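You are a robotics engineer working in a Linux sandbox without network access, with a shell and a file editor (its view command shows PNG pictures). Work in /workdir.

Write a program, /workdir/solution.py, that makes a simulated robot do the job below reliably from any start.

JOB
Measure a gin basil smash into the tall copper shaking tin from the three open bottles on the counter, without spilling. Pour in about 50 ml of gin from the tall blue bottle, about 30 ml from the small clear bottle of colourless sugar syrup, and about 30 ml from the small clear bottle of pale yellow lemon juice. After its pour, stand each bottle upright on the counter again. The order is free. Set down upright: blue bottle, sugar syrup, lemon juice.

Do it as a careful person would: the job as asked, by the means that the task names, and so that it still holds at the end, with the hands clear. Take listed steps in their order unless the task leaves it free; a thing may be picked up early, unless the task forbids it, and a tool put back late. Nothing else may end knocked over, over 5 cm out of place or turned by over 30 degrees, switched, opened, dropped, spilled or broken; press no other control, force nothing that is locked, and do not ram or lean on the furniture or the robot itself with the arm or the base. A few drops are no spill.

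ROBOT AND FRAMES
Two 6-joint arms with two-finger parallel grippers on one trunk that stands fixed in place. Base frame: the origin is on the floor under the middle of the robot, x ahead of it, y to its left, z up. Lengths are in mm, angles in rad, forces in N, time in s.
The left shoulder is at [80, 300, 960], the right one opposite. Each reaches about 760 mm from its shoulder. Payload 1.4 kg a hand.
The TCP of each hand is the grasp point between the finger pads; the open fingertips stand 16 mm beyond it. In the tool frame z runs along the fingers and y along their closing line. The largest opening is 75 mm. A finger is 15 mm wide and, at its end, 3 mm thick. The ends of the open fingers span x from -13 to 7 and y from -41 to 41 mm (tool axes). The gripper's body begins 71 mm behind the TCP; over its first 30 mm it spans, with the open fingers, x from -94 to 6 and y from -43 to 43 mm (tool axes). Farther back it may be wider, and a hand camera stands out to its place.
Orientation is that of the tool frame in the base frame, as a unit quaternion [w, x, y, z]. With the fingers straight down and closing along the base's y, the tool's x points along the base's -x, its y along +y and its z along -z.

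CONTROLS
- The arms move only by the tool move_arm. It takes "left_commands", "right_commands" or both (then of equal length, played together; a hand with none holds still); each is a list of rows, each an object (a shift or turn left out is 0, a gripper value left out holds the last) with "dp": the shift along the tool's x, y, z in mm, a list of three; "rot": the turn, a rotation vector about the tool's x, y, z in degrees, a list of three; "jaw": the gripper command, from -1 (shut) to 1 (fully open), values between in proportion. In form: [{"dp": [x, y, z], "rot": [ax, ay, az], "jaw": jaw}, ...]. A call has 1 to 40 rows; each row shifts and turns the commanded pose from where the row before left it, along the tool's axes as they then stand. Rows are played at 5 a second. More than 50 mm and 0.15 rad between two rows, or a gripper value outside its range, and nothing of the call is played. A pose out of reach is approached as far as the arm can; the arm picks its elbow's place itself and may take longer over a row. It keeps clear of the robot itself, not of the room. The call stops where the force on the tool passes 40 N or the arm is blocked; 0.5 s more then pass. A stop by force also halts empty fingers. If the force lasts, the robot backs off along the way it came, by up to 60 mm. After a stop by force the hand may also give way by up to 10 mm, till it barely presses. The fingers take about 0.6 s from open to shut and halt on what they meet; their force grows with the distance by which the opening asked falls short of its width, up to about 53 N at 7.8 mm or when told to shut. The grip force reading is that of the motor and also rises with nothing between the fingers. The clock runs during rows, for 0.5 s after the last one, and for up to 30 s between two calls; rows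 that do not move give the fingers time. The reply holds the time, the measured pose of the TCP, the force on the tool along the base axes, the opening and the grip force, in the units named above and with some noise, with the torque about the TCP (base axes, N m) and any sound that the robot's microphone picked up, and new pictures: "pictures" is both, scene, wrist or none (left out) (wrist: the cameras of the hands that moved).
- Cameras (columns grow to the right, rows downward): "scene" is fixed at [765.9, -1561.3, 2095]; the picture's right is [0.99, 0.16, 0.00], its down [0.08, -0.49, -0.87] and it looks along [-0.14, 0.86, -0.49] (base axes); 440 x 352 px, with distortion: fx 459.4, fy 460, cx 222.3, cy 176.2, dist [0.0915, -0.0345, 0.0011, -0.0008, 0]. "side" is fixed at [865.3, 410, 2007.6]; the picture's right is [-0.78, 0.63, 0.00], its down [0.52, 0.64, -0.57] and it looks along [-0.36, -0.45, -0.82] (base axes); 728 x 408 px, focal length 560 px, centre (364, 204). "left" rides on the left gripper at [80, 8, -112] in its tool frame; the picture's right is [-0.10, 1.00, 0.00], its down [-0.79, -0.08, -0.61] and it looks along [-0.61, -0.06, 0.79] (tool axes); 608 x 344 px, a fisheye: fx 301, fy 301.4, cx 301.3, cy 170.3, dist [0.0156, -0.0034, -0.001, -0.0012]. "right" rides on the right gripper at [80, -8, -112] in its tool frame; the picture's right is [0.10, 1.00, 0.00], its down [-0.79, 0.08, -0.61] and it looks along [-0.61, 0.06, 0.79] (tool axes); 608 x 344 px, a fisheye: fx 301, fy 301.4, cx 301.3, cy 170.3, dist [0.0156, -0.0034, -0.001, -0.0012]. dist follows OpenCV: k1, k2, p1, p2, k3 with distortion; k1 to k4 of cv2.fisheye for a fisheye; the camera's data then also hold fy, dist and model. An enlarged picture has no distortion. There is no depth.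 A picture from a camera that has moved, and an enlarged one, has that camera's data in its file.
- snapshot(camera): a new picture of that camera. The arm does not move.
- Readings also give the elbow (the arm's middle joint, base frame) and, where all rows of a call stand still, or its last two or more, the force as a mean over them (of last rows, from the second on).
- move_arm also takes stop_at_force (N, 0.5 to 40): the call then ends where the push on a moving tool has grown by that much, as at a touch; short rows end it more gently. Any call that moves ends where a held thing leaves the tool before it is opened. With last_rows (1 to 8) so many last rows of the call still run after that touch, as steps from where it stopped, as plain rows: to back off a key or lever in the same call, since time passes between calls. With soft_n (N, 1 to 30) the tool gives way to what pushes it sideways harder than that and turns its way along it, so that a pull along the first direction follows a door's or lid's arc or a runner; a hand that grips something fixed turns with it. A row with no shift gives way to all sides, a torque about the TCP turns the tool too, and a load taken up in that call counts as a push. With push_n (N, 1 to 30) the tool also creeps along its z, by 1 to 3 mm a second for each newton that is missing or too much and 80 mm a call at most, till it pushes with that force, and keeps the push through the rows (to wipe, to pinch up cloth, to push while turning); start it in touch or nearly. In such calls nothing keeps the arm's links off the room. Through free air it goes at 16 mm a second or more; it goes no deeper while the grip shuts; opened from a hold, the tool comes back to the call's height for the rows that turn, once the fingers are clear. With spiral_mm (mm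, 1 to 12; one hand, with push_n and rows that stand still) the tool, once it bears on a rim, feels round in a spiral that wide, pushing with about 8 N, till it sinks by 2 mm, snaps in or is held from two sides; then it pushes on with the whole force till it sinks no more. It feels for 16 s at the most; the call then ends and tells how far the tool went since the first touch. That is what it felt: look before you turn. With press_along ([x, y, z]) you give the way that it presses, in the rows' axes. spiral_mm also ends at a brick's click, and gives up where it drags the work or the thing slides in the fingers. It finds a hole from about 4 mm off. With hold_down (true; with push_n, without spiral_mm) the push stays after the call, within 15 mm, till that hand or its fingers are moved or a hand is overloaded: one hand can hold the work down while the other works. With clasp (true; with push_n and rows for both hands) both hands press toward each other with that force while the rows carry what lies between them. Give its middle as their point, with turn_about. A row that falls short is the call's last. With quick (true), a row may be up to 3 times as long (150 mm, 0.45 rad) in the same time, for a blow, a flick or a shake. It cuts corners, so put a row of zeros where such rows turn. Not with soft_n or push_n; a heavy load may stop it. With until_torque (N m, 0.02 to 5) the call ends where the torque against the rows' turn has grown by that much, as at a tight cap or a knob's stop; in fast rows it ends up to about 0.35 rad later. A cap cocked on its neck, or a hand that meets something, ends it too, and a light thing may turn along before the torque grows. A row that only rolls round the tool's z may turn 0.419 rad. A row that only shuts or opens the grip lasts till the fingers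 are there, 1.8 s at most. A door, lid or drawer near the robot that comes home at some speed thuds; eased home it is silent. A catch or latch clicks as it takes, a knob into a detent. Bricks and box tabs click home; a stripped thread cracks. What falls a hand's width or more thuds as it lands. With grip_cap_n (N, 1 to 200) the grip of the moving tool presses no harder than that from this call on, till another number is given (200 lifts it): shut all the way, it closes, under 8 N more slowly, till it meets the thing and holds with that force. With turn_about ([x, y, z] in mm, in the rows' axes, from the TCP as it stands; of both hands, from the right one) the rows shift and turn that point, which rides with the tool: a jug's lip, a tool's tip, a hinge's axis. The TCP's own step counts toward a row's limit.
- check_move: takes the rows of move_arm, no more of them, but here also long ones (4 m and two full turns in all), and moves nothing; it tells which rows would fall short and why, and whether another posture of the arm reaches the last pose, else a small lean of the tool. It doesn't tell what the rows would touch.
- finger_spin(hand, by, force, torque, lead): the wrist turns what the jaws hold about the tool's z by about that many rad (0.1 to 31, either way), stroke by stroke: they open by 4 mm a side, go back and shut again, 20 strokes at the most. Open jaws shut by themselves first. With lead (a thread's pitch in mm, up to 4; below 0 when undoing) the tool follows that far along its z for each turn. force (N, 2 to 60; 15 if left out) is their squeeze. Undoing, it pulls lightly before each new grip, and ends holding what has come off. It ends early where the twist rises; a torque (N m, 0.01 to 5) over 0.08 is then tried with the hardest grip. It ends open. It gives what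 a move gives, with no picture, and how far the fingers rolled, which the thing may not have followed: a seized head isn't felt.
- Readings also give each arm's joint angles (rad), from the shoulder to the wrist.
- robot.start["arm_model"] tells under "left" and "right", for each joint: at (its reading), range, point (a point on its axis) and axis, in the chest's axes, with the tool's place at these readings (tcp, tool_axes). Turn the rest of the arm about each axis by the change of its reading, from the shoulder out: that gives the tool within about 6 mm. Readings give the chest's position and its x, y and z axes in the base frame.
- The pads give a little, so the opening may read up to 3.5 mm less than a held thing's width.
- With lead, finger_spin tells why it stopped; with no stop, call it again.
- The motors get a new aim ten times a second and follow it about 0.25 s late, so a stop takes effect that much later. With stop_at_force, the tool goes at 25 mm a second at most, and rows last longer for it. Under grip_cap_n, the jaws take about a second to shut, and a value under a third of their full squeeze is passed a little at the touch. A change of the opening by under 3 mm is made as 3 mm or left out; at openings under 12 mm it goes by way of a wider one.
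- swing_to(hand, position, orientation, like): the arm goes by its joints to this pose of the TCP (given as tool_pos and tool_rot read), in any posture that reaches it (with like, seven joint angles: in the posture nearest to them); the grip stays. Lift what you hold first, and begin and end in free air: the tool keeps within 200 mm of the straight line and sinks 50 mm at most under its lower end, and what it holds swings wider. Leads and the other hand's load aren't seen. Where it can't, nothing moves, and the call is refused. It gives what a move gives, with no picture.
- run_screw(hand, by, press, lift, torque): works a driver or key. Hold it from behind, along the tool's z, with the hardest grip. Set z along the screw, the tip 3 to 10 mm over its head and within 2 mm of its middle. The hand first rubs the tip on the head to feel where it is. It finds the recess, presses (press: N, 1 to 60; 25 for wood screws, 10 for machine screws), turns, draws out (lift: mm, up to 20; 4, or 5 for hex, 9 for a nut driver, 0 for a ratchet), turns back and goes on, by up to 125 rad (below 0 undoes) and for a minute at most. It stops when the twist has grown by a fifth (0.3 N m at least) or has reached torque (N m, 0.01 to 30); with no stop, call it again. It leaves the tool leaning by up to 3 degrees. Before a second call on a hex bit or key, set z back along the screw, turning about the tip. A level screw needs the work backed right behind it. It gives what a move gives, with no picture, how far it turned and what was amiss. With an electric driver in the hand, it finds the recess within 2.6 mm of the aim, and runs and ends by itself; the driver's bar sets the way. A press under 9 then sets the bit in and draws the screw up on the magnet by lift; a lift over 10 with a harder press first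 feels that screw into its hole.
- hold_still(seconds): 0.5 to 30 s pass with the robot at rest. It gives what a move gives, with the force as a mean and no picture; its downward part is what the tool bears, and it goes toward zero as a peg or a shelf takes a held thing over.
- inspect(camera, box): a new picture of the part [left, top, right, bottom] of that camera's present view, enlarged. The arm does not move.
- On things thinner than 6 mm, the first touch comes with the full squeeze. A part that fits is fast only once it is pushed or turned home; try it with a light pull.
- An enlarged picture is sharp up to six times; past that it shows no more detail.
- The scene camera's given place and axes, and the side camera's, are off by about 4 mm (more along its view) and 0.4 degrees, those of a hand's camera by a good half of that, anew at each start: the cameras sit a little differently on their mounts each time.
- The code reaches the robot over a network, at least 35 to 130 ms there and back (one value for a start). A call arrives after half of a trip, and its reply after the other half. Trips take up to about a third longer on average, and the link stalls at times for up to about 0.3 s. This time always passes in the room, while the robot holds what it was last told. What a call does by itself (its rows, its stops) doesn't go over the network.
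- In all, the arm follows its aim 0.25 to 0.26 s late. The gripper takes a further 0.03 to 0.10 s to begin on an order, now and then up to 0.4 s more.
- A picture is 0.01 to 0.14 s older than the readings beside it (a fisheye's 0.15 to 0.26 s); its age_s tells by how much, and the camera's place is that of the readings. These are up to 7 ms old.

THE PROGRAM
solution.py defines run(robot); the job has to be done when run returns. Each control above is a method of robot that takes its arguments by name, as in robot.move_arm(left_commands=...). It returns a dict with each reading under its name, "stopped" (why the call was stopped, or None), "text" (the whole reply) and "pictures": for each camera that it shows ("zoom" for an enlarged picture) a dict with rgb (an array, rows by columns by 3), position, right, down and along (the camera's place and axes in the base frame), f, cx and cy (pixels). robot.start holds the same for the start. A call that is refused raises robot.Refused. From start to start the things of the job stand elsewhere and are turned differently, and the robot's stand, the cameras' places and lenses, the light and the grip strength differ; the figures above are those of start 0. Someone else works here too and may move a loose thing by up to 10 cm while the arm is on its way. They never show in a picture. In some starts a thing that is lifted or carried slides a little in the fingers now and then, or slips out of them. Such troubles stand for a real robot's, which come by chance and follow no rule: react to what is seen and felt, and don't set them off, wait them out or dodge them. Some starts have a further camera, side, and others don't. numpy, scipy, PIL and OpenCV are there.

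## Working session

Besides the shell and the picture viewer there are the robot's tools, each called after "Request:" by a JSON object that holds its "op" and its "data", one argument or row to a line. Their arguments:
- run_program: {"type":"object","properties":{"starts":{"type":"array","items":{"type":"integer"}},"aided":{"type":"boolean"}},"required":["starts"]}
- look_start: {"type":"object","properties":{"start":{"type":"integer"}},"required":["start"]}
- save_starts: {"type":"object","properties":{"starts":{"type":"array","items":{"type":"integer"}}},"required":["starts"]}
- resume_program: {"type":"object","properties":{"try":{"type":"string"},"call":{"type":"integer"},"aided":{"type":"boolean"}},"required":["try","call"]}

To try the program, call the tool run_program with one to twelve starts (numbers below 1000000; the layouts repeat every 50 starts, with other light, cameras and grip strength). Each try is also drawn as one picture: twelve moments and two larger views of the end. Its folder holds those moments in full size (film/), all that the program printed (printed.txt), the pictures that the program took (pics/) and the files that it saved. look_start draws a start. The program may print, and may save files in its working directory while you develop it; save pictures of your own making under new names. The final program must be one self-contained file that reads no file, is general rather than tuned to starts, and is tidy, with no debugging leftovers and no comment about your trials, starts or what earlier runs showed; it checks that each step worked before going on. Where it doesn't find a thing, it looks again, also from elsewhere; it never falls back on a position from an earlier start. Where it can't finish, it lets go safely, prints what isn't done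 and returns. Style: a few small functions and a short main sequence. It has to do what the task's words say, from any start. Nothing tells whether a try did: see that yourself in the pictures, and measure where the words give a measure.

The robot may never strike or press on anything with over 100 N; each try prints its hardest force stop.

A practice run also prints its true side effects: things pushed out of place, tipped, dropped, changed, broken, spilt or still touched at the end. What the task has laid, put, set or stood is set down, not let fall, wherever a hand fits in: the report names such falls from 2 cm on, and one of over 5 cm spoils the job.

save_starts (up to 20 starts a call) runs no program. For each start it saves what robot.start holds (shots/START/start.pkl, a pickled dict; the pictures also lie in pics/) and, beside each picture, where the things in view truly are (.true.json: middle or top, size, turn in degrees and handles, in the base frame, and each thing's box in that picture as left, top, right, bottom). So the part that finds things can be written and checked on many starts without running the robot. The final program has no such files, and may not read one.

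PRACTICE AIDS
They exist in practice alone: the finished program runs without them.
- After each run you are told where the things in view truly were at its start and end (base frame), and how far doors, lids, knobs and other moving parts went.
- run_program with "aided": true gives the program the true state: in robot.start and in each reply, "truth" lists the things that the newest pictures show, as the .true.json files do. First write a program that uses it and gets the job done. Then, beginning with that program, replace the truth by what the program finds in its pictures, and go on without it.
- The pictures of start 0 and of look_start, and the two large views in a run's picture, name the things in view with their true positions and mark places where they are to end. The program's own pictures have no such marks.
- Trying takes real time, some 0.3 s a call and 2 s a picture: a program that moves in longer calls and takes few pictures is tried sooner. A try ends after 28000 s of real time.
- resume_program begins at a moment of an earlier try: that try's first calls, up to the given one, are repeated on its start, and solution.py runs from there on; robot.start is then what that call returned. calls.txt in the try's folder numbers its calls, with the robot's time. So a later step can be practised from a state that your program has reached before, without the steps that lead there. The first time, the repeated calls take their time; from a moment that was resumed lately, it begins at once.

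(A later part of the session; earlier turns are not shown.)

View /workdir/v/a.png

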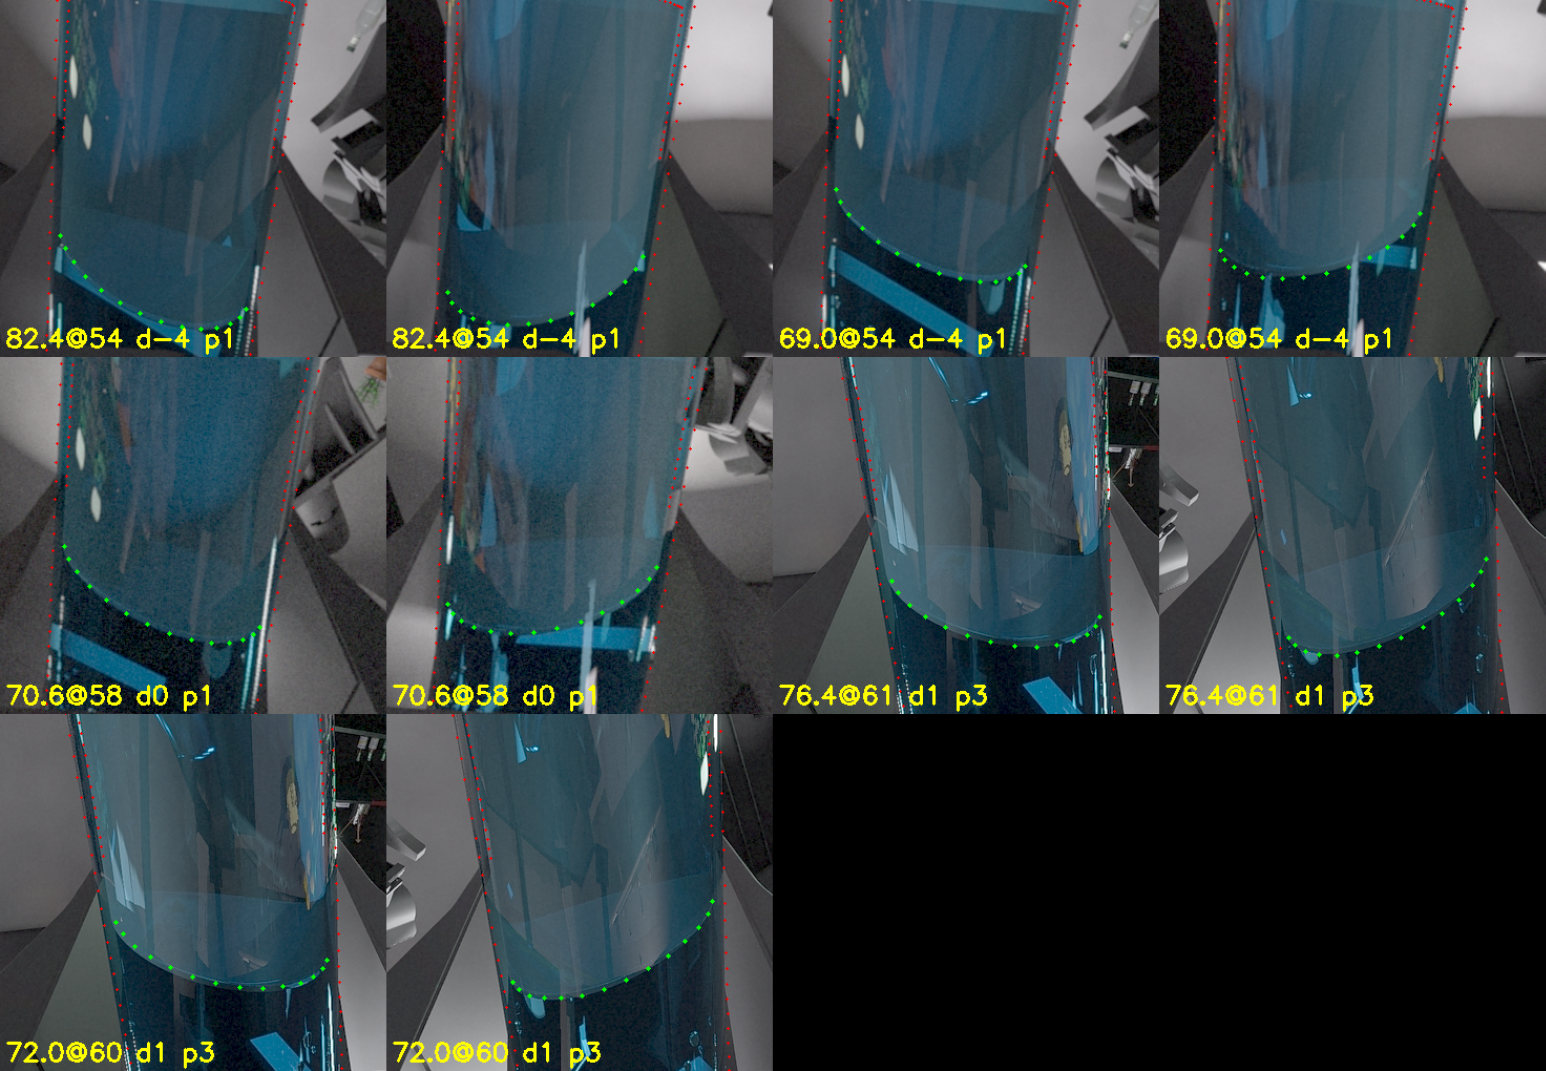

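```bash
cd /workdir/src && ls -la && cat g_level.py && cat h_steps.py
```

```text
total 104
drwxr-xr-x  2 agent agent 4096 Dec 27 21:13 .
drwxr-xr-x 10 agent agent 4096 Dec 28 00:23 ..
-rw-r--r--  1 agent agent 5756 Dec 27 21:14 a_geo.py
-rw-r--r--  1 agent agent 8261 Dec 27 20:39 b_plan.py
-rw-r--r--  1 agent agent 1614 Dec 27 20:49 d_cam.py
-rw-r--r--  1 agent agent 5875 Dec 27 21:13 e_fit.py
-rw-r--r--  1 agent agent 2488 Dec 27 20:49 f_belief.py
-rw-r--r--  1 agent agent 5958 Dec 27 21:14 f_find.py
-rw-r--r--  1 agent agent 6107 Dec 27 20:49 g_hand.py
-rw-r--r--  1 agent agent 2424 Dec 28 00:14 g_level.py
-rw-r--r--  1 agent agent 7986 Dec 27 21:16 h_steps.py
-rw-r--r--  1 agent agent 1683 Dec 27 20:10 x_cal.py
-rw-r--r--  1 agent agent  924 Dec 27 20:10 x_collect.py
-rw-r--r--  1 agent agent 1055 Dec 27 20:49 x_dev.py
-rw-r--r--  1 agent agent  895 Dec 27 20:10 x_main.py
-rw-r--r--  1 agent agent 4329 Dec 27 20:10 x_pour.py
-rw-r--r--  1 agent agent 2931 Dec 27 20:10 x_probe.py
-rw-r--r--  1 agent agent 1088 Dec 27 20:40 x_t.py


# ---------------------------------------------------------------- reading a held bottle

LEVELS = np.arange(14, 120, 0.2)


def wall(picture, radius, heights, up=UP):
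    """The log colours on rings round a bottle's near side, square to up; the picture is given in the bottle's frame."""
    ring = circle(radius, 0, bearing(picture["position"]) + np.linspace(-1.2, 1.2, 72))
    points = ring + (heights[:, None, None] - (ring @ up / up[2])[:, None]) * UP
    return cv2.remap(np.log(picture["rgb"].astype(np.float32) + 25), project(picture, points).astype(np.float32), None, cv2.INTER_LINEAR)


def level_scores(picture, name, up):
    """How clearly a picture shows the liquid's edge at each level."""
    step = np.gradient(cv2.GaussianBlur(wall(picture, BORE[name][0], LEVELS, up), (0, 0), 0.7, sigmaY=2), axis=0)
    along = norm(cv2.blur(step, (11, 1)), axis=2)
    return (along / np.sqrt(cv2.blur((step ** 2).sum(axis=2), (11, 21)) + 2e-5)).mean(axis=1)


def slid(grip):
    """The height on a bottle at which the fingers hold it."""
    return inv(grip)[2, 3]


def fit_held(picture, name, grip, fresh):
    """The held bottle's frame in the tool frame, and whether its foot shows; if that has slid out of view, its shoulder tells how far."""
    def posed(x):
        return nudge(grip @ pose(slid(grip) * UP), x, [3, 2.5, 4] if fresh else [0.8, 0.5, 4], [1 if fresh else 0.3, 2.5, 0]) @ grip @ pose(-2 * UP)
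    def sides(name, eye):
        return flanks(SHAPE[name], eye, np.arange(1, SHAPE[name][-1, 1], 2))
    maps, slides = edge_maps(picture, 8), np.arange(0, 90, 2)
    x, score, weight = fit(maps, picture["f"] / 125, lambda x: trace(picture, name, posed(x), close_outline), 6)
    lower = posed(inv(np.eye(6) + weight) @ weight @ x) @ pose(vec(0, 0, -slides))
    scores = edge_values(widen(maps, 2), trace(picture, name, lower, sides)).sum(axis=1) - 0.05 * slides
    blue = wall(carried(picture, inv(lower[0])), SHAPE[name][0, 0], np.array([-2, -1.2, 1.2, 2])) @ [-1, 0, 1]
    DIAG.append((score, scores.max() - scores[0], np.median(blue[2:] - blue[:2]), lower[0], edge_values(widen(maps, 2), trace(picture, name, lower[0] @ pose(vec(0, 0, np.array([0, 9, 14]))), sides)).sum(axis=1)))  # dev
    if scores.max() > scores[0] + 7:
        return lower[scores.argmax()], False
    if name == "gin" and np.median(blue[2:] - blue[:2]) < 0.12:
        return lower[4], False
    return lower[0], True


# ---------------------------------------------------------------- picking and placing

def look_at(hand, name, doubt, edges=outline):
    """Find a standing bottle exactly, whose place is known to about doubt."""
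    place = hand.belief.places()[name]
    picture = hand.look(box_round(inv(hand.measured()) @ pose(place), 35 + doubt, -25, SHAPE[name][-1, 1] + 10 if edges is outline else 140))
    hand.belief.set_places({name: place}, doubt)
    seen = hand.belief.sight(picture, [name], 0.28, edges)
    keep('stand' if edges is outline else 'near', picture, name=name, place=place, found=hand.belief.places()[name], dq=hand.belief[hand.side])  # dev
    print('  look', name, hand.side, hand.belief[name] - place[:2], 'err', hand.belief[name] - true_places().get(name, place)[:2], np.degrees(hand.belief[hand.side]))  # dev
    if not seen:
        raise Trouble(f"the {name} is not standing where it was")
    return hand.belief.places()[name]


def grasp(hand, name, yaw, grip):
    hand.travel(standing(hand.belief.places()[name] - 125 * heading(yaw), yaw, LOOKING))
    hand.go(standing(look_at(hand, name, 12) - 45 * heading(yaw), yaw, grip), 5)
    hand.settle()
    hand.go(standing(look_at(hand, name, 6, close_outline), yaw, grip), 5, hand.trim)
    hand.settle()
    hand.held, hand.grip = name, grip
    hand.set_jaw(-1)
    print('  gap', hand.reply[hand.side + '_finger_gap'])  # dev
    if not hand.holds():
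        raise Trouble("the fingers closed on nothing")


def let_go(hand):
    """Open the fingers and draw back from what they held."""
    hand.set_jaw(1)
    hand.held, hand.grip = None, None
    back = -heading(bearing(hand.goal()[:3, 2]))
    hand.go(pose(60 * back) @ hand.goal(), 5)
    hand.go(pose(65 * back + 15 * UP) @ hand.goal(), 4)


def stand_down(hand, waiting, twist=0.0):
    name = hand.held
    spot, yaw = choose_spot(hand.side, name, hand.belief.places(), hand.grip, waiting, twist)
    print(' put', name, spot[:2] - hand.belief[name])  # dev
    hand.belief.set_places({name: spot}, 5)
    hand.travel(standing(spot, yaw, hand.grip), lower=True)
    let_go(hand)
    look_at(hand, name, 8)


def rest(hand):
    if norm((hand.goal() - lookouts(hand.side)[-1])[:3, 3]) > 70:
        hand.travel(lookouts(hand.side)[-1])


# ---------------------------------------------------------------- pouring

def retained(name, tilts):
    """How many ml stay in a bottle at these tilts."""
    shape, (bore, floor) = SHAPE[name], BORE[name]
    heights = np.arange(floor, shape[-1, 1])
    r = np.interp(heights, *shape.T[::-1]) - shape[2, 0] + bore
    c = np.clip((r[-1] - (shape[-1, 1] - heights) / np.tan(tilts)[:, None]) / r, -1, 1)
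    return (r ** 2 * (np.arccos(c) - c * np.sqrt(1 - c ** 2))).sum(axis=1) / 1000


def tilt_for(name, volume, amount):
    """The tilt at which one tip pours about that amount from a bottle that holds volume."""
    tilts = np.radians(np.arange(105, 60, -0.5))
    excess = (amount + np.sqrt(amount ** 2 + 4 * amount * SLUGGISH[name])) / 2
    return np.interp(volume - excess, retained(name, tilts), tilts)


SLUGGISH = {"gin": 60, "syrup": 60, "lemon": 60}
HEAD_START = {"gin": -1.5, "syrup": 1.5, "lemon": 1.2}


class Dose:
    """The measuring of one liquid, in short tips; each tip teaches how far the next has to go."""

    def __init__(self, name):
        self.name, self.full, self.volume, self.tilt = name, None, None, None
        self.offset, self.twist = np.radians(HEAD_START[name]), 0.0

    def missing(self):
        return DOSE[self.name] - (0 if self.full is None else self.full - self.volume)

    def done(self):
        return self.missing() < 2.5

    def note(self, volume):
        if self.full is None:
            self.full = volume
        if self.tilt is not None:
            print('  TIP', self.name, 'vol %.1f over %.2f offset %.2f got %.1f' % (self.volume, np.degrees(self.tilt - tilt_for(self.name, self.volume, 0)), np.degrees(self.offset), self.volume - volume))  # dev
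            self.offset = np.clip(self.tilt - tilt_for(self.name, self.volume, max(self.volume - volume, 0.3)), -0.1, 0.12)
        self.volume, self.tilt = volume, None

    def next_tilt(self):
        self.tilt = tilt_for(self.name, self.volume, self.missing() if self.missing() < 11 else 0.6 * self.missing()) + self.offset
        return self.tilt


def tip(hand, way, ready, tilt):
    """Tip the bottle over the tin for a moment, and bring it upright again."""
    arc = tilted(hand.held, hand.grip, *way, tilt - 0.35 * np.array([1, 0.75, 0.54, 0.36, 0.22, 0.11, 0.04, 0, 0, 0, 0, 0, 0, 0.15, 0.45, 0.8]))
    below = pose(-30 * UP) @ ready
    hand.swing(ready)
    LOG.append(dict(tag='tip', name=hand.held, tilt=tilt, way=way, side=hand.side, offsets=hand.belief[hand.side], tin=hand.belief['tin'], true=dict(TRUE)))  # dev
    hand.follow(joints_for(hand.side, np.concatenate([between(ready, arc[0], 11), arc[1:], between(arc[-1], below, 12), between(below, ready, 2)])))


def pour(hand, dose, tin_seen):
    """Tip the gripped bottle till the dose is out, or till it has to be gripped anew."""
    _, way, ready = plan_pour(hand.side, dose.name, hand.belief.places(), hand.grip)
    print('  lip', way[0] - hand.belief.places()['tin'], np.degrees(way[2] - way[1]).round(), 'tin err', hand.belief['tin'] - true_places().get('tin', UP)[:2])  # dev
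    height = slid(hand.grip)
    hand.travel(ready)
    for tips in range(12):
        volume = gauge(hand, ready, fresh=not tips)
        dose.twist = 0.55 if volume is None else 0.0
        if volume is None:
            break
        dose.note(volume)
        if dose.done() or slid(hand.grip) > height + 9:
            break
        watch_tin(hand.robot, tin_seen)
        tip(hand, way, ready, dose.next_tilt())


def serve(hands, doses, tin_seen):
    """Take the bottle that is best taken next, pour from it if that can be done from there, and stand it down again."""
    places = hands["left"].belief.places()
    prospects = {name: prospect(name, places) for name, dose in doses.items() if not dose.done()}
    name = max(prospects, key=lambda name: prospects[name][0] + 5 * (name == "gin"))
    (merit, side, grip), dose = prospects[name], doses[name]
    room, yaw = plan_reach(side, name, places, grip, dose.twist)
    print('serve', name, side, round(merit), round(slid(grip)), 't', hands[side].reply['t'])  # dev
    if room < MARGIN:
        raise Trouble(f"no hand gets at the {name}")
    rest(hands["left" if side == "right" else "right"])
    grasp(hands[side], name, yaw, grip)
    if merit > -25:
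        pour(hands[side], dose, tin_seen)
    stand_down(hands[side], [name for name, dose in doses.items() if not dose.done()], dose.twist)


def withdraw(hand):
    """Stand down what the hand holds, and go clear of everything."""
    if hand.holds() and hand.load:
        stand_down(hand, [])
    elif min(norm(hand.measured()[:2, 3] - hand.belief[name]) for name in DOSE) < 80:
        let_go(hand)
    rest(hand)


def run(robot):
    note(robot.start)  # dev
    belief = Belief()
    hands = {side: Hand(robot, side, belief) for side in SHOULDER}
    doses = {name: Dose(name) for name in DOSE}
    for attempt in range(6):
        try:
            tin_seen = survey(robot, hands, belief, shift=[0, -40, -20][attempt % 3])
            for _ in range(25):
                if not all(dose.done() for dose in doses.values()):
                    serve(hands, doses, tin_seen)
        except Trouble as trouble:
            print("Trouble:", trouble)
        finally:  # dev
            print(' cpu', time.process_time())  # dev
            dump()  # dev
        for hand in hands.values():
            with contextlib.suppress(Trouble):
                withdraw(hand)
        if all(dose.done() for dose in doses.values()):
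            break
    for dose in doses.values():
        print(f"{dose.name}: {DOSE[dose.name] - dose.missing():.0f} of {DOSE[dose.name]:.0f} ml poured", "" if dose.done() else "- not done")
```

```bash
cd /workdir/src && cat a_geo.py b_plan.py
```

```text
import contextlib

import cv2
import numpy as np
from numpy.linalg import inv, norm
from scipy.sparse.csgraph import shortest_path
from scipy.spatial.transform import Rotation

UP = np.array([0.0, 0.0, 1.0])
COUNTER = 940.0                      # height of the counter top
CLUTTER = 150.0                      # height of the glassware at the back of the counter
SHOULDER = {"left": np.array([60.0, 300.0, 960.0]), "right": np.array([60.0, -300.0, 960.0])}

# Outlines as (radius, height), in mm.
SHAPE = {"gin": np.array([(27.5, 0), (32.5, 5), (32.5, 139), (14.6, 217), (13, 281)]),
         "syrup": np.array([(24.5, 0), (29, 5), (29, 84.5), (14.4, 142), (13.1, 197)]),
         "lemon": np.array([(24.5, 0), (29, 5), (29, 102.5), (14.3, 145), (13.4, 197)]),
         "tin": np.array([(29, 0), (31, 3), (38.4, 110), (43.2, 175)])}
BORE = {"gin": (29.7, 8.8), "syrup": (26.5, 8.8), "lemon": (26.5, 8.8)}     # the liquid's radius, and the height of its floor
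MASS = {"gin": 0.6, "syrup": 0.33, "lemon": 0.33}
DOSE = {"gin": 50.0, "syrup": 30.0, "lemon": 30.0}

# The arm: link lengths, the wrist's centre in the tool frame, joint limits and give (rad per N m).
UPPER, FORE, FORE_BEND, WRIST_LINK = 264.0, 252.2, 0.240, 74.0
WRIST = np.array([-44.0, 0.0, -166.4])
LOW = np.radians([-140, -78, 27, -74, 8, -112])
HIGH = np.radians([140, 112, 170, 84, 172, 112])
GIVE = 1 / np.array([80.0, 80.0, 70.0, 10.0, 10.0, 10.0])


class Trouble(Exception):
    """A step did not work."""


# ---------------------------------------------------------------- poses and kinematics

def unit(v):
    return v / norm(v, axis=-1, keepdims=True)


def dot(a, b):
    return np.sum(a * b, axis=-1)


def vec(*parts):
    return np.stack(np.broadcast_arrays(*parts), axis=-1).astype(float)


def heading(angle):
    return vec(np.cos(angle), np.sin(angle), 0)


def bearing(v):
    return np.arctan2(v[..., 1], v[..., 0])


def combinations(*values):
    return [a.ravel() for a in np.meshgrid(*values)]


def pose(shift=(0, 0, 0), turn=(0, 0, 0)):
    """4 x 4 poses from shifts and rotation vectors."""
    shift, turn = np.broadcast_arrays(np.asarray(shift, float), np.asarray(turn, float))
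    T = np.zeros(shift.shape[:-1] + (4, 4))
    T[..., :3, :3] = Rotation.from_rotvec(turn.reshape(-1, 3).copy()).as_matrix().reshape(shift.shape + (3,))
    T[..., :3, 3], T[..., 3, 3] = shift, 1
    return T


def turn_of(T):
    return Rotation.from_matrix(T[..., :3, :3].reshape(-1, 3, 3)).as_rotvec().reshape(T.shape[:-2] + (3,))


def carry(T, points):
    """Points (n x 3) of the frames T in the frame that T is given in."""
    return points @ np.swapaxes(T[..., :3, :3], -1, -2) + T[..., None, :3, 3]


def strides(poses):
    """The length of each step between poses, as a share of the longest row that the arm takes."""
    steps = inv(poses[:-1]) @ poses[1:]
    return np.maximum(norm(steps[:, :3, 3], axis=1) / 50, norm(turn_of(steps), axis=1) / 0.15)


def between(A, B, n):
    """n evenly spaced poses after A, up to B."""
    s = np.linspace(0, 1, n + 1)[1:, None]
    T = A[..., None, :, :] @ pose(turn=s * turn_of(inv(A) @ B)[..., None, :])
    T[..., :3, 3] = (1 - s) * A[..., None, :3, 3] + s * B[..., None, :3, 3]
    return T


def joints_for(side, T):
    """Joint angles, elbow up, for tool poses; the arm is stretched toward those out of reach."""
    w = carry(T, WRIST[None])[..., 0, :] - SHOULDER[side]
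    out, z = heading(bearing(w)), T[..., :3, 2]
    left = np.cross(UP, out)
    link = unit(z - left * dot(z, left)[..., None])
    axis = np.cross(left, link)
    p = w - WRIST_LINK * link - 20 * out
    far, rise = np.clip(norm(p, axis=-1), 50, UPPER + FORE - 1), np.arctan2(p[..., 2], dot(p, out))
    upper = rise + np.arccos((UPPER ** 2 + far ** 2 - FORE ** 2) / (2 * UPPER * far))
    fore = rise - np.arccos((FORE ** 2 + far ** 2 - UPPER ** 2) / (2 * FORE * far)) - FORE_BEND
    return vec(bearing(w), np.pi / 2 - upper, upper - fore, fore - np.arctan2(link[..., 2], dot(link, out)),
               np.arccos(dot(z, left)), np.arctan2(-dot(T[..., :3, 1], axis), dot(T[..., :3, 0], axis)))


def arm_at(side, q):
    """The tool's pose, and a point and the axis of each joint, at joint angles q."""
    out = heading(q[..., 0])
    left = np.cross(UP, out)
    def sloping(a):
        return np.cos(a)[..., None] * out - np.sin(a)[..., None] * UP
    slope = q[..., 1] + q[..., 2] - np.pi / 2
    top = SHOULDER[side] + 20 * out
    elbow = top + UPPER * sloping(q[..., 1] - np.pi / 2)
    end, link = elbow + FORE * sloping(slope - FORE_BEND), sloping(slope + q[..., 3])
    wrist, axis = end + WRIST_LINK * link, np.cross(left, link)
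    z = np.sin(q[..., 4, None]) * link + np.cos(q[..., 4, None]) * left
    T = pose(wrist)
    T[..., :3, :3] = np.stack([axis, np.cross(z, axis), z], axis=-1)
    T = T @ pose(turn=vec(0, 0, q[..., 5])) @ pose(-WRIST)
    points = np.stack([top - 20 * out, top, elbow, end, wrist, wrist], axis=-2)
    return T, points, np.stack([UP + 0 * out, left, left, left, axis, z], axis=-2)


def tool_at(side, q):
    return arm_at(side, q)[0]


def sag(side, q):
    """How far each joint gives under one kilogram between the fingers."""
    T, points, axes = arm_at(side, q)
    lever = (T[..., None, :3, 3] - points) / 1000
    return GIVE * dot(axes, np.cross(lever, -9.81 * UP))


def paced(side, stops, most=100):
    """Rows of joint angles that pass through the stops at an even, moderate speed."""
    fine = np.concatenate([np.linspace(a, b, 10) for a, b in zip(stops, stops[1:])])
    way = np.r_[0, np.cumsum(strides(tool_at(side, fine)))]
    marks = np.linspace(0, way[-1], min(int(2.2 * way[-1]) + 2, most) + 1)[1:]
    return np.column_stack([np.interp(marks, way, joint) for joint in fine.T])


# ---------------------------------------------------------------- planning

def grip_pose(height, pitch, ahead=3):
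    """A bottle's frame (origin at its foot, z up its axis, x away from the hand) in the tool frame."""
    return pose(turn=[0, -np.radians(90 + pitch), 0]) @ pose([-ahead, 0, -height])


# The best grips come first; the later ones reach farther.
GRIPS = {"gin": [grip_pose(57, 23), grip_pose(68, 17)],
         "syrup": [grip_pose(56, 23), grip_pose(68, 17)],
         "lemon": [grip_pose(56, 23), grip_pose(68, 17), grip_pose(89, 7, 9)]}
LOOKING = grip_pose(78, 23)          # like a grip, but farther from the counter
MARGIN = 8.0                         # the least room that a plan has to leave
SPOTS = vec(*combinations([450, 530], np.arange(-320, 301, 77)), COUNTER)        # where bottles may be stood


def standing(place, yaw, grip):
    """The tool's pose that holds a bottle upright at place."""
    return pose(place, vec(0, 0, yaw)) @ inv(grip)


def tilted(name, grip, lip, yaw, toward, tilt):
    """The tool's pose that tilts a bottle toward a bearing, with the middle of its mouth at lip."""
    return pose(lip, np.cross(UP, heading(toward)) * np.asarray(tilt)[..., None]) @ standing(-SHAPE[name][-1, 1] * UP, yaw, grip)


def gauging(upright):
    """Two poses that lean a held bottle toward the camera and to either side, to show its level."""
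    return [upright @ pose(turn=[0, -0.22, 0]) @ pose(WRIST, angle * UP) @ pose(-WRIST) for angle in (-0.3, 0.3)]


def lookouts(side, shift=0.0):
    """Two poses from which a hand's camera sees the counter; the hand rests at the last."""
    sign = np.sign(SHOULDER[side][1])
    return [standing(vec(x, sign * y, COUNTER + z), sign * yaw, grip_pose(68, pitch))
            for x, y, z, yaw, pitch in [(237, 206 + shift, 175, -0.5, 45), (285, 362 + shift, 100, -0.6, 38)]]


def balls_round(name=None, grip=None):
    """Spheres (x, y, z, radius) in the tool frame round the hand and its camera, and round the bottle that it holds."""
    half = 37.5 if name is None else SHAPE[name][2, 0]
    finger = [(-3, 0, 8, 8), (-10, 0, -15, 15), (-20, 3, -42, 21), (-10, 9, -72, 21), (-45, 9, -72, 21), (-79, 6, -73, 18)]
    body = [(-44, 0, -88, 30), (-44, 0, -125, 33), (-44, 0, -166, 38), (30, 0, -112, 12), (55, 0, -112, 14), (80, 0, -112, 17)]
    balls = np.array([(x, s * (y + half), z, r) for x, y, z, r in finger for s in (-1, 1)] + body)
    if name is None:
        return balls
    heights = np.linspace(half - 8, SHAPE[name][-1, 1] - 8, 7)
    return np.r_[balls, np.c_[carry(grip, vec(0, 0, heights)), np.interp(heights, *SHAPE[name].T[::-1]) + 2]]


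def within_limits(q):
    return np.all((q > LOW) & (q < HIGH), axis=-1)


def clearance(side, q, balls, places, back=np.inf):
    """Least distance of arm, hand and load from the counter, the things at places and any glassware beyond x = back."""
    T, links, _ = arm_at(side, q)
    arm = np.array([(0, 0, 0, 1, 0, 0), (0, 0, 0.25, 0.75, 0, 0), (0, 0, 0.5, 0.5, 0, 0), (0, 0, 0.75, 0.25, 0, 0)]) @ links
    x, y, z = np.moveaxis(np.concatenate([carry(T, balls[:, :3]), arm], axis=-2) - COUNTER * UP, -1, 0)
    free = np.minimum(z, np.hypot(np.maximum(back - x, 0), np.maximum(z - CLUTTER, 0))) + 20
    for name, place in places.items():
        shape, away = SHAPE[name], np.hypot(x - place[0], y - place[1])
        columns = [shape[-1]] if name == "tin" else [shape[2] + [0, 15], [shape[2:4, 0].mean(), shape[3, 1] - 10], shape[4]]
        for radius, top in columns:
            free = np.minimum(free, np.hypot(np.maximum(away - radius, 0), np.maximum(z - top, 0)))
    return np.where(within_limits(q), (free - np.r_[balls[:, 3], 48, 40, 40, 40]).min(axis=-1), -100.0)


def without(places, name):
    return {k: v for k, v in places.items() if k != name}


def plan_reach(side, name, places, grip, twist=0.0, above=0.0):
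    """The room that the open hand has on its way to a bottle's place, and the direction from which it best comes."""
    swerve = np.radians(np.arange(-55, 56, 5))
    yaw = bearing(places[name] - SHOULDER[side]) + swerve
    line = places[name] - heading(yaw)[:, None] * np.array([[0], [0], [25], [50], [75], [100]]) + above * UP * np.eye(6, 1)
    room = clearance(side, joints_for(side, standing(line, yaw[:, None], grip)), balls_round(), without(places, name)).min(axis=-1)
    best = np.argmax(np.minimum(room, 25) - 12 * (swerve - twist) ** 2)
    return room[best], yaw[best]


def plan_pour(side, name, places, grip):
    """The room that the best way of pouring into the tin has, that way as (lip, yaw, toward), and the upright pose before it."""
    tin = places["tin"]
    swerve, way, rise, aside = combinations(np.radians(np.arange(-45, 46, 9)), np.radians([-105, -90, -78, 78, 90, 105]),
                                            [45, 55, 65, 75, 82, 90], [0, 9, 18])
    cost = 0.2 * rise + 0.02 * aside ** 2 + 20 * np.abs(np.cos(way)) + 3 * swerve ** 2
    yaw = bearing(tin - SHOULDER[side]) + swerve
    lip = tin + (175 + rise[:, None]) * UP - 16 * heading(yaw + way) - aside[:, None] * heading(yaw)
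    arc = np.stack([tilted(name, grip, lip, yaw, yaw + way, np.radians(tilt)) for tilt in (70, 84, 96)], axis=1)
    able = within_limits(joints_for(side, arc)).all(axis=1) | (cost == cost.min())
    cost, lip, yaw, way, rise, arc = (a[able] for a in (cost, lip, yaw, way, rise, arc))
    out = bearing(arc[:, 1, :3, 3] - SHOULDER[side])
    ready = standing(SHOULDER[side] + 420 * heading(out) + (110 + rise[:, None]) * UP, out + 0.35 * np.sign(yaw - out), grip)
    path = np.concatenate([np.stack([*gauging(ready), pose(-30 * UP) @ ready], axis=1), between(ready, arc[:, 0], 5), arc[:, 1:]], axis=1)
    room = clearance(side, joints_for(side, path), balls_round(name, grip), without(places, name), tin[0] + 50).min(axis=-1)
    best = np.argmax(np.minimum(room, 16) + 3 * np.minimum(room, MARGIN + 2) - cost)
    return room[best], (lip[best], yaw[best], yaw[best] + way[best]), ready[best]


def plan_route(side, start, end, balls, places, grip):
    """Joint angles to pass through from start to end, by way of upright poses in front of the shoulder."""
    radius, yaw, lift = combinations([250, 340, 440], np.radians(np.arange(-50, 51, 20)), [60, 215])
    spots = SHOULDER[side] * [1, 1, 0] + radius[:, None] * heading(yaw) + (COUNTER + lift[:, None]) * UP
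    stops = np.concatenate([[start, end], joints_for(side, standing(spots, yaw, grip))])
    a, b = np.triu_indices(len(stops), 1)
    room = clearance(side, np.linspace(stops[a], stops[b], 9), balls, places, 600)
    cost = np.zeros((len(stops), len(stops)))
    cost[a, b] = 80 + 200 * norm(stops[a] - stops[b], axis=1) + (np.maximum(45 - room, 0) ** 2).sum(axis=0)
    previous = shortest_path(cost, directed=False, indices=1, return_predecessors=True)[1]
    route = [0]
    while route[-1] != 1:
        route.append(previous[route[-1]])
    return stops[route]


def prospect(name, places):
    """How well a bottle can be poured from its place, or else be brought to a better one; and by which hand and grip."""
    ways = [(side, k) for side in SHOULDER for k in range(len(GRIPS[name]))]
    reach, pour = (np.array([min(plan(side, name, places, GRIPS[name][k])[0], 25) for side, k in ways]) for plan in (plan_reach, plan_pour))
    rank, both = np.array([k for _, k in ways]), np.minimum(reach, pour)
    merit = np.where(both > MARGIN, both - 30 * rank, reach + min(pour.max() - 15, 0) - 50 - 5 * rank)
    side, k = ways[merit.argmax()]
    return merit.max(), side, GRIPS[name][k]


def choose_spot(side, name, places, grip, waiting, twist):
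    """Where and from which direction to stand a held bottle, so that the waiting ones can still be poured."""
    choices = []
    for spot in [places[name], *SPOTS]:
        after = {**places, name: spot}
        room, yaw = plan_reach(side, name, after, grip, -twist, above=45)
        room = min(room, *(norm(spot - place) - 85 for place in without(places, name).values()))
        merit = sum(prospect(other, after)[0] for other in waiting) if room > MARGIN else -1000
        choices.append((merit + 2 * min(room, 25) - 0.02 * norm(spot - places[name]), yaw, tuple(spot)))
    _, yaw, spot = max(choices)
    return np.array(spot), yaw
```

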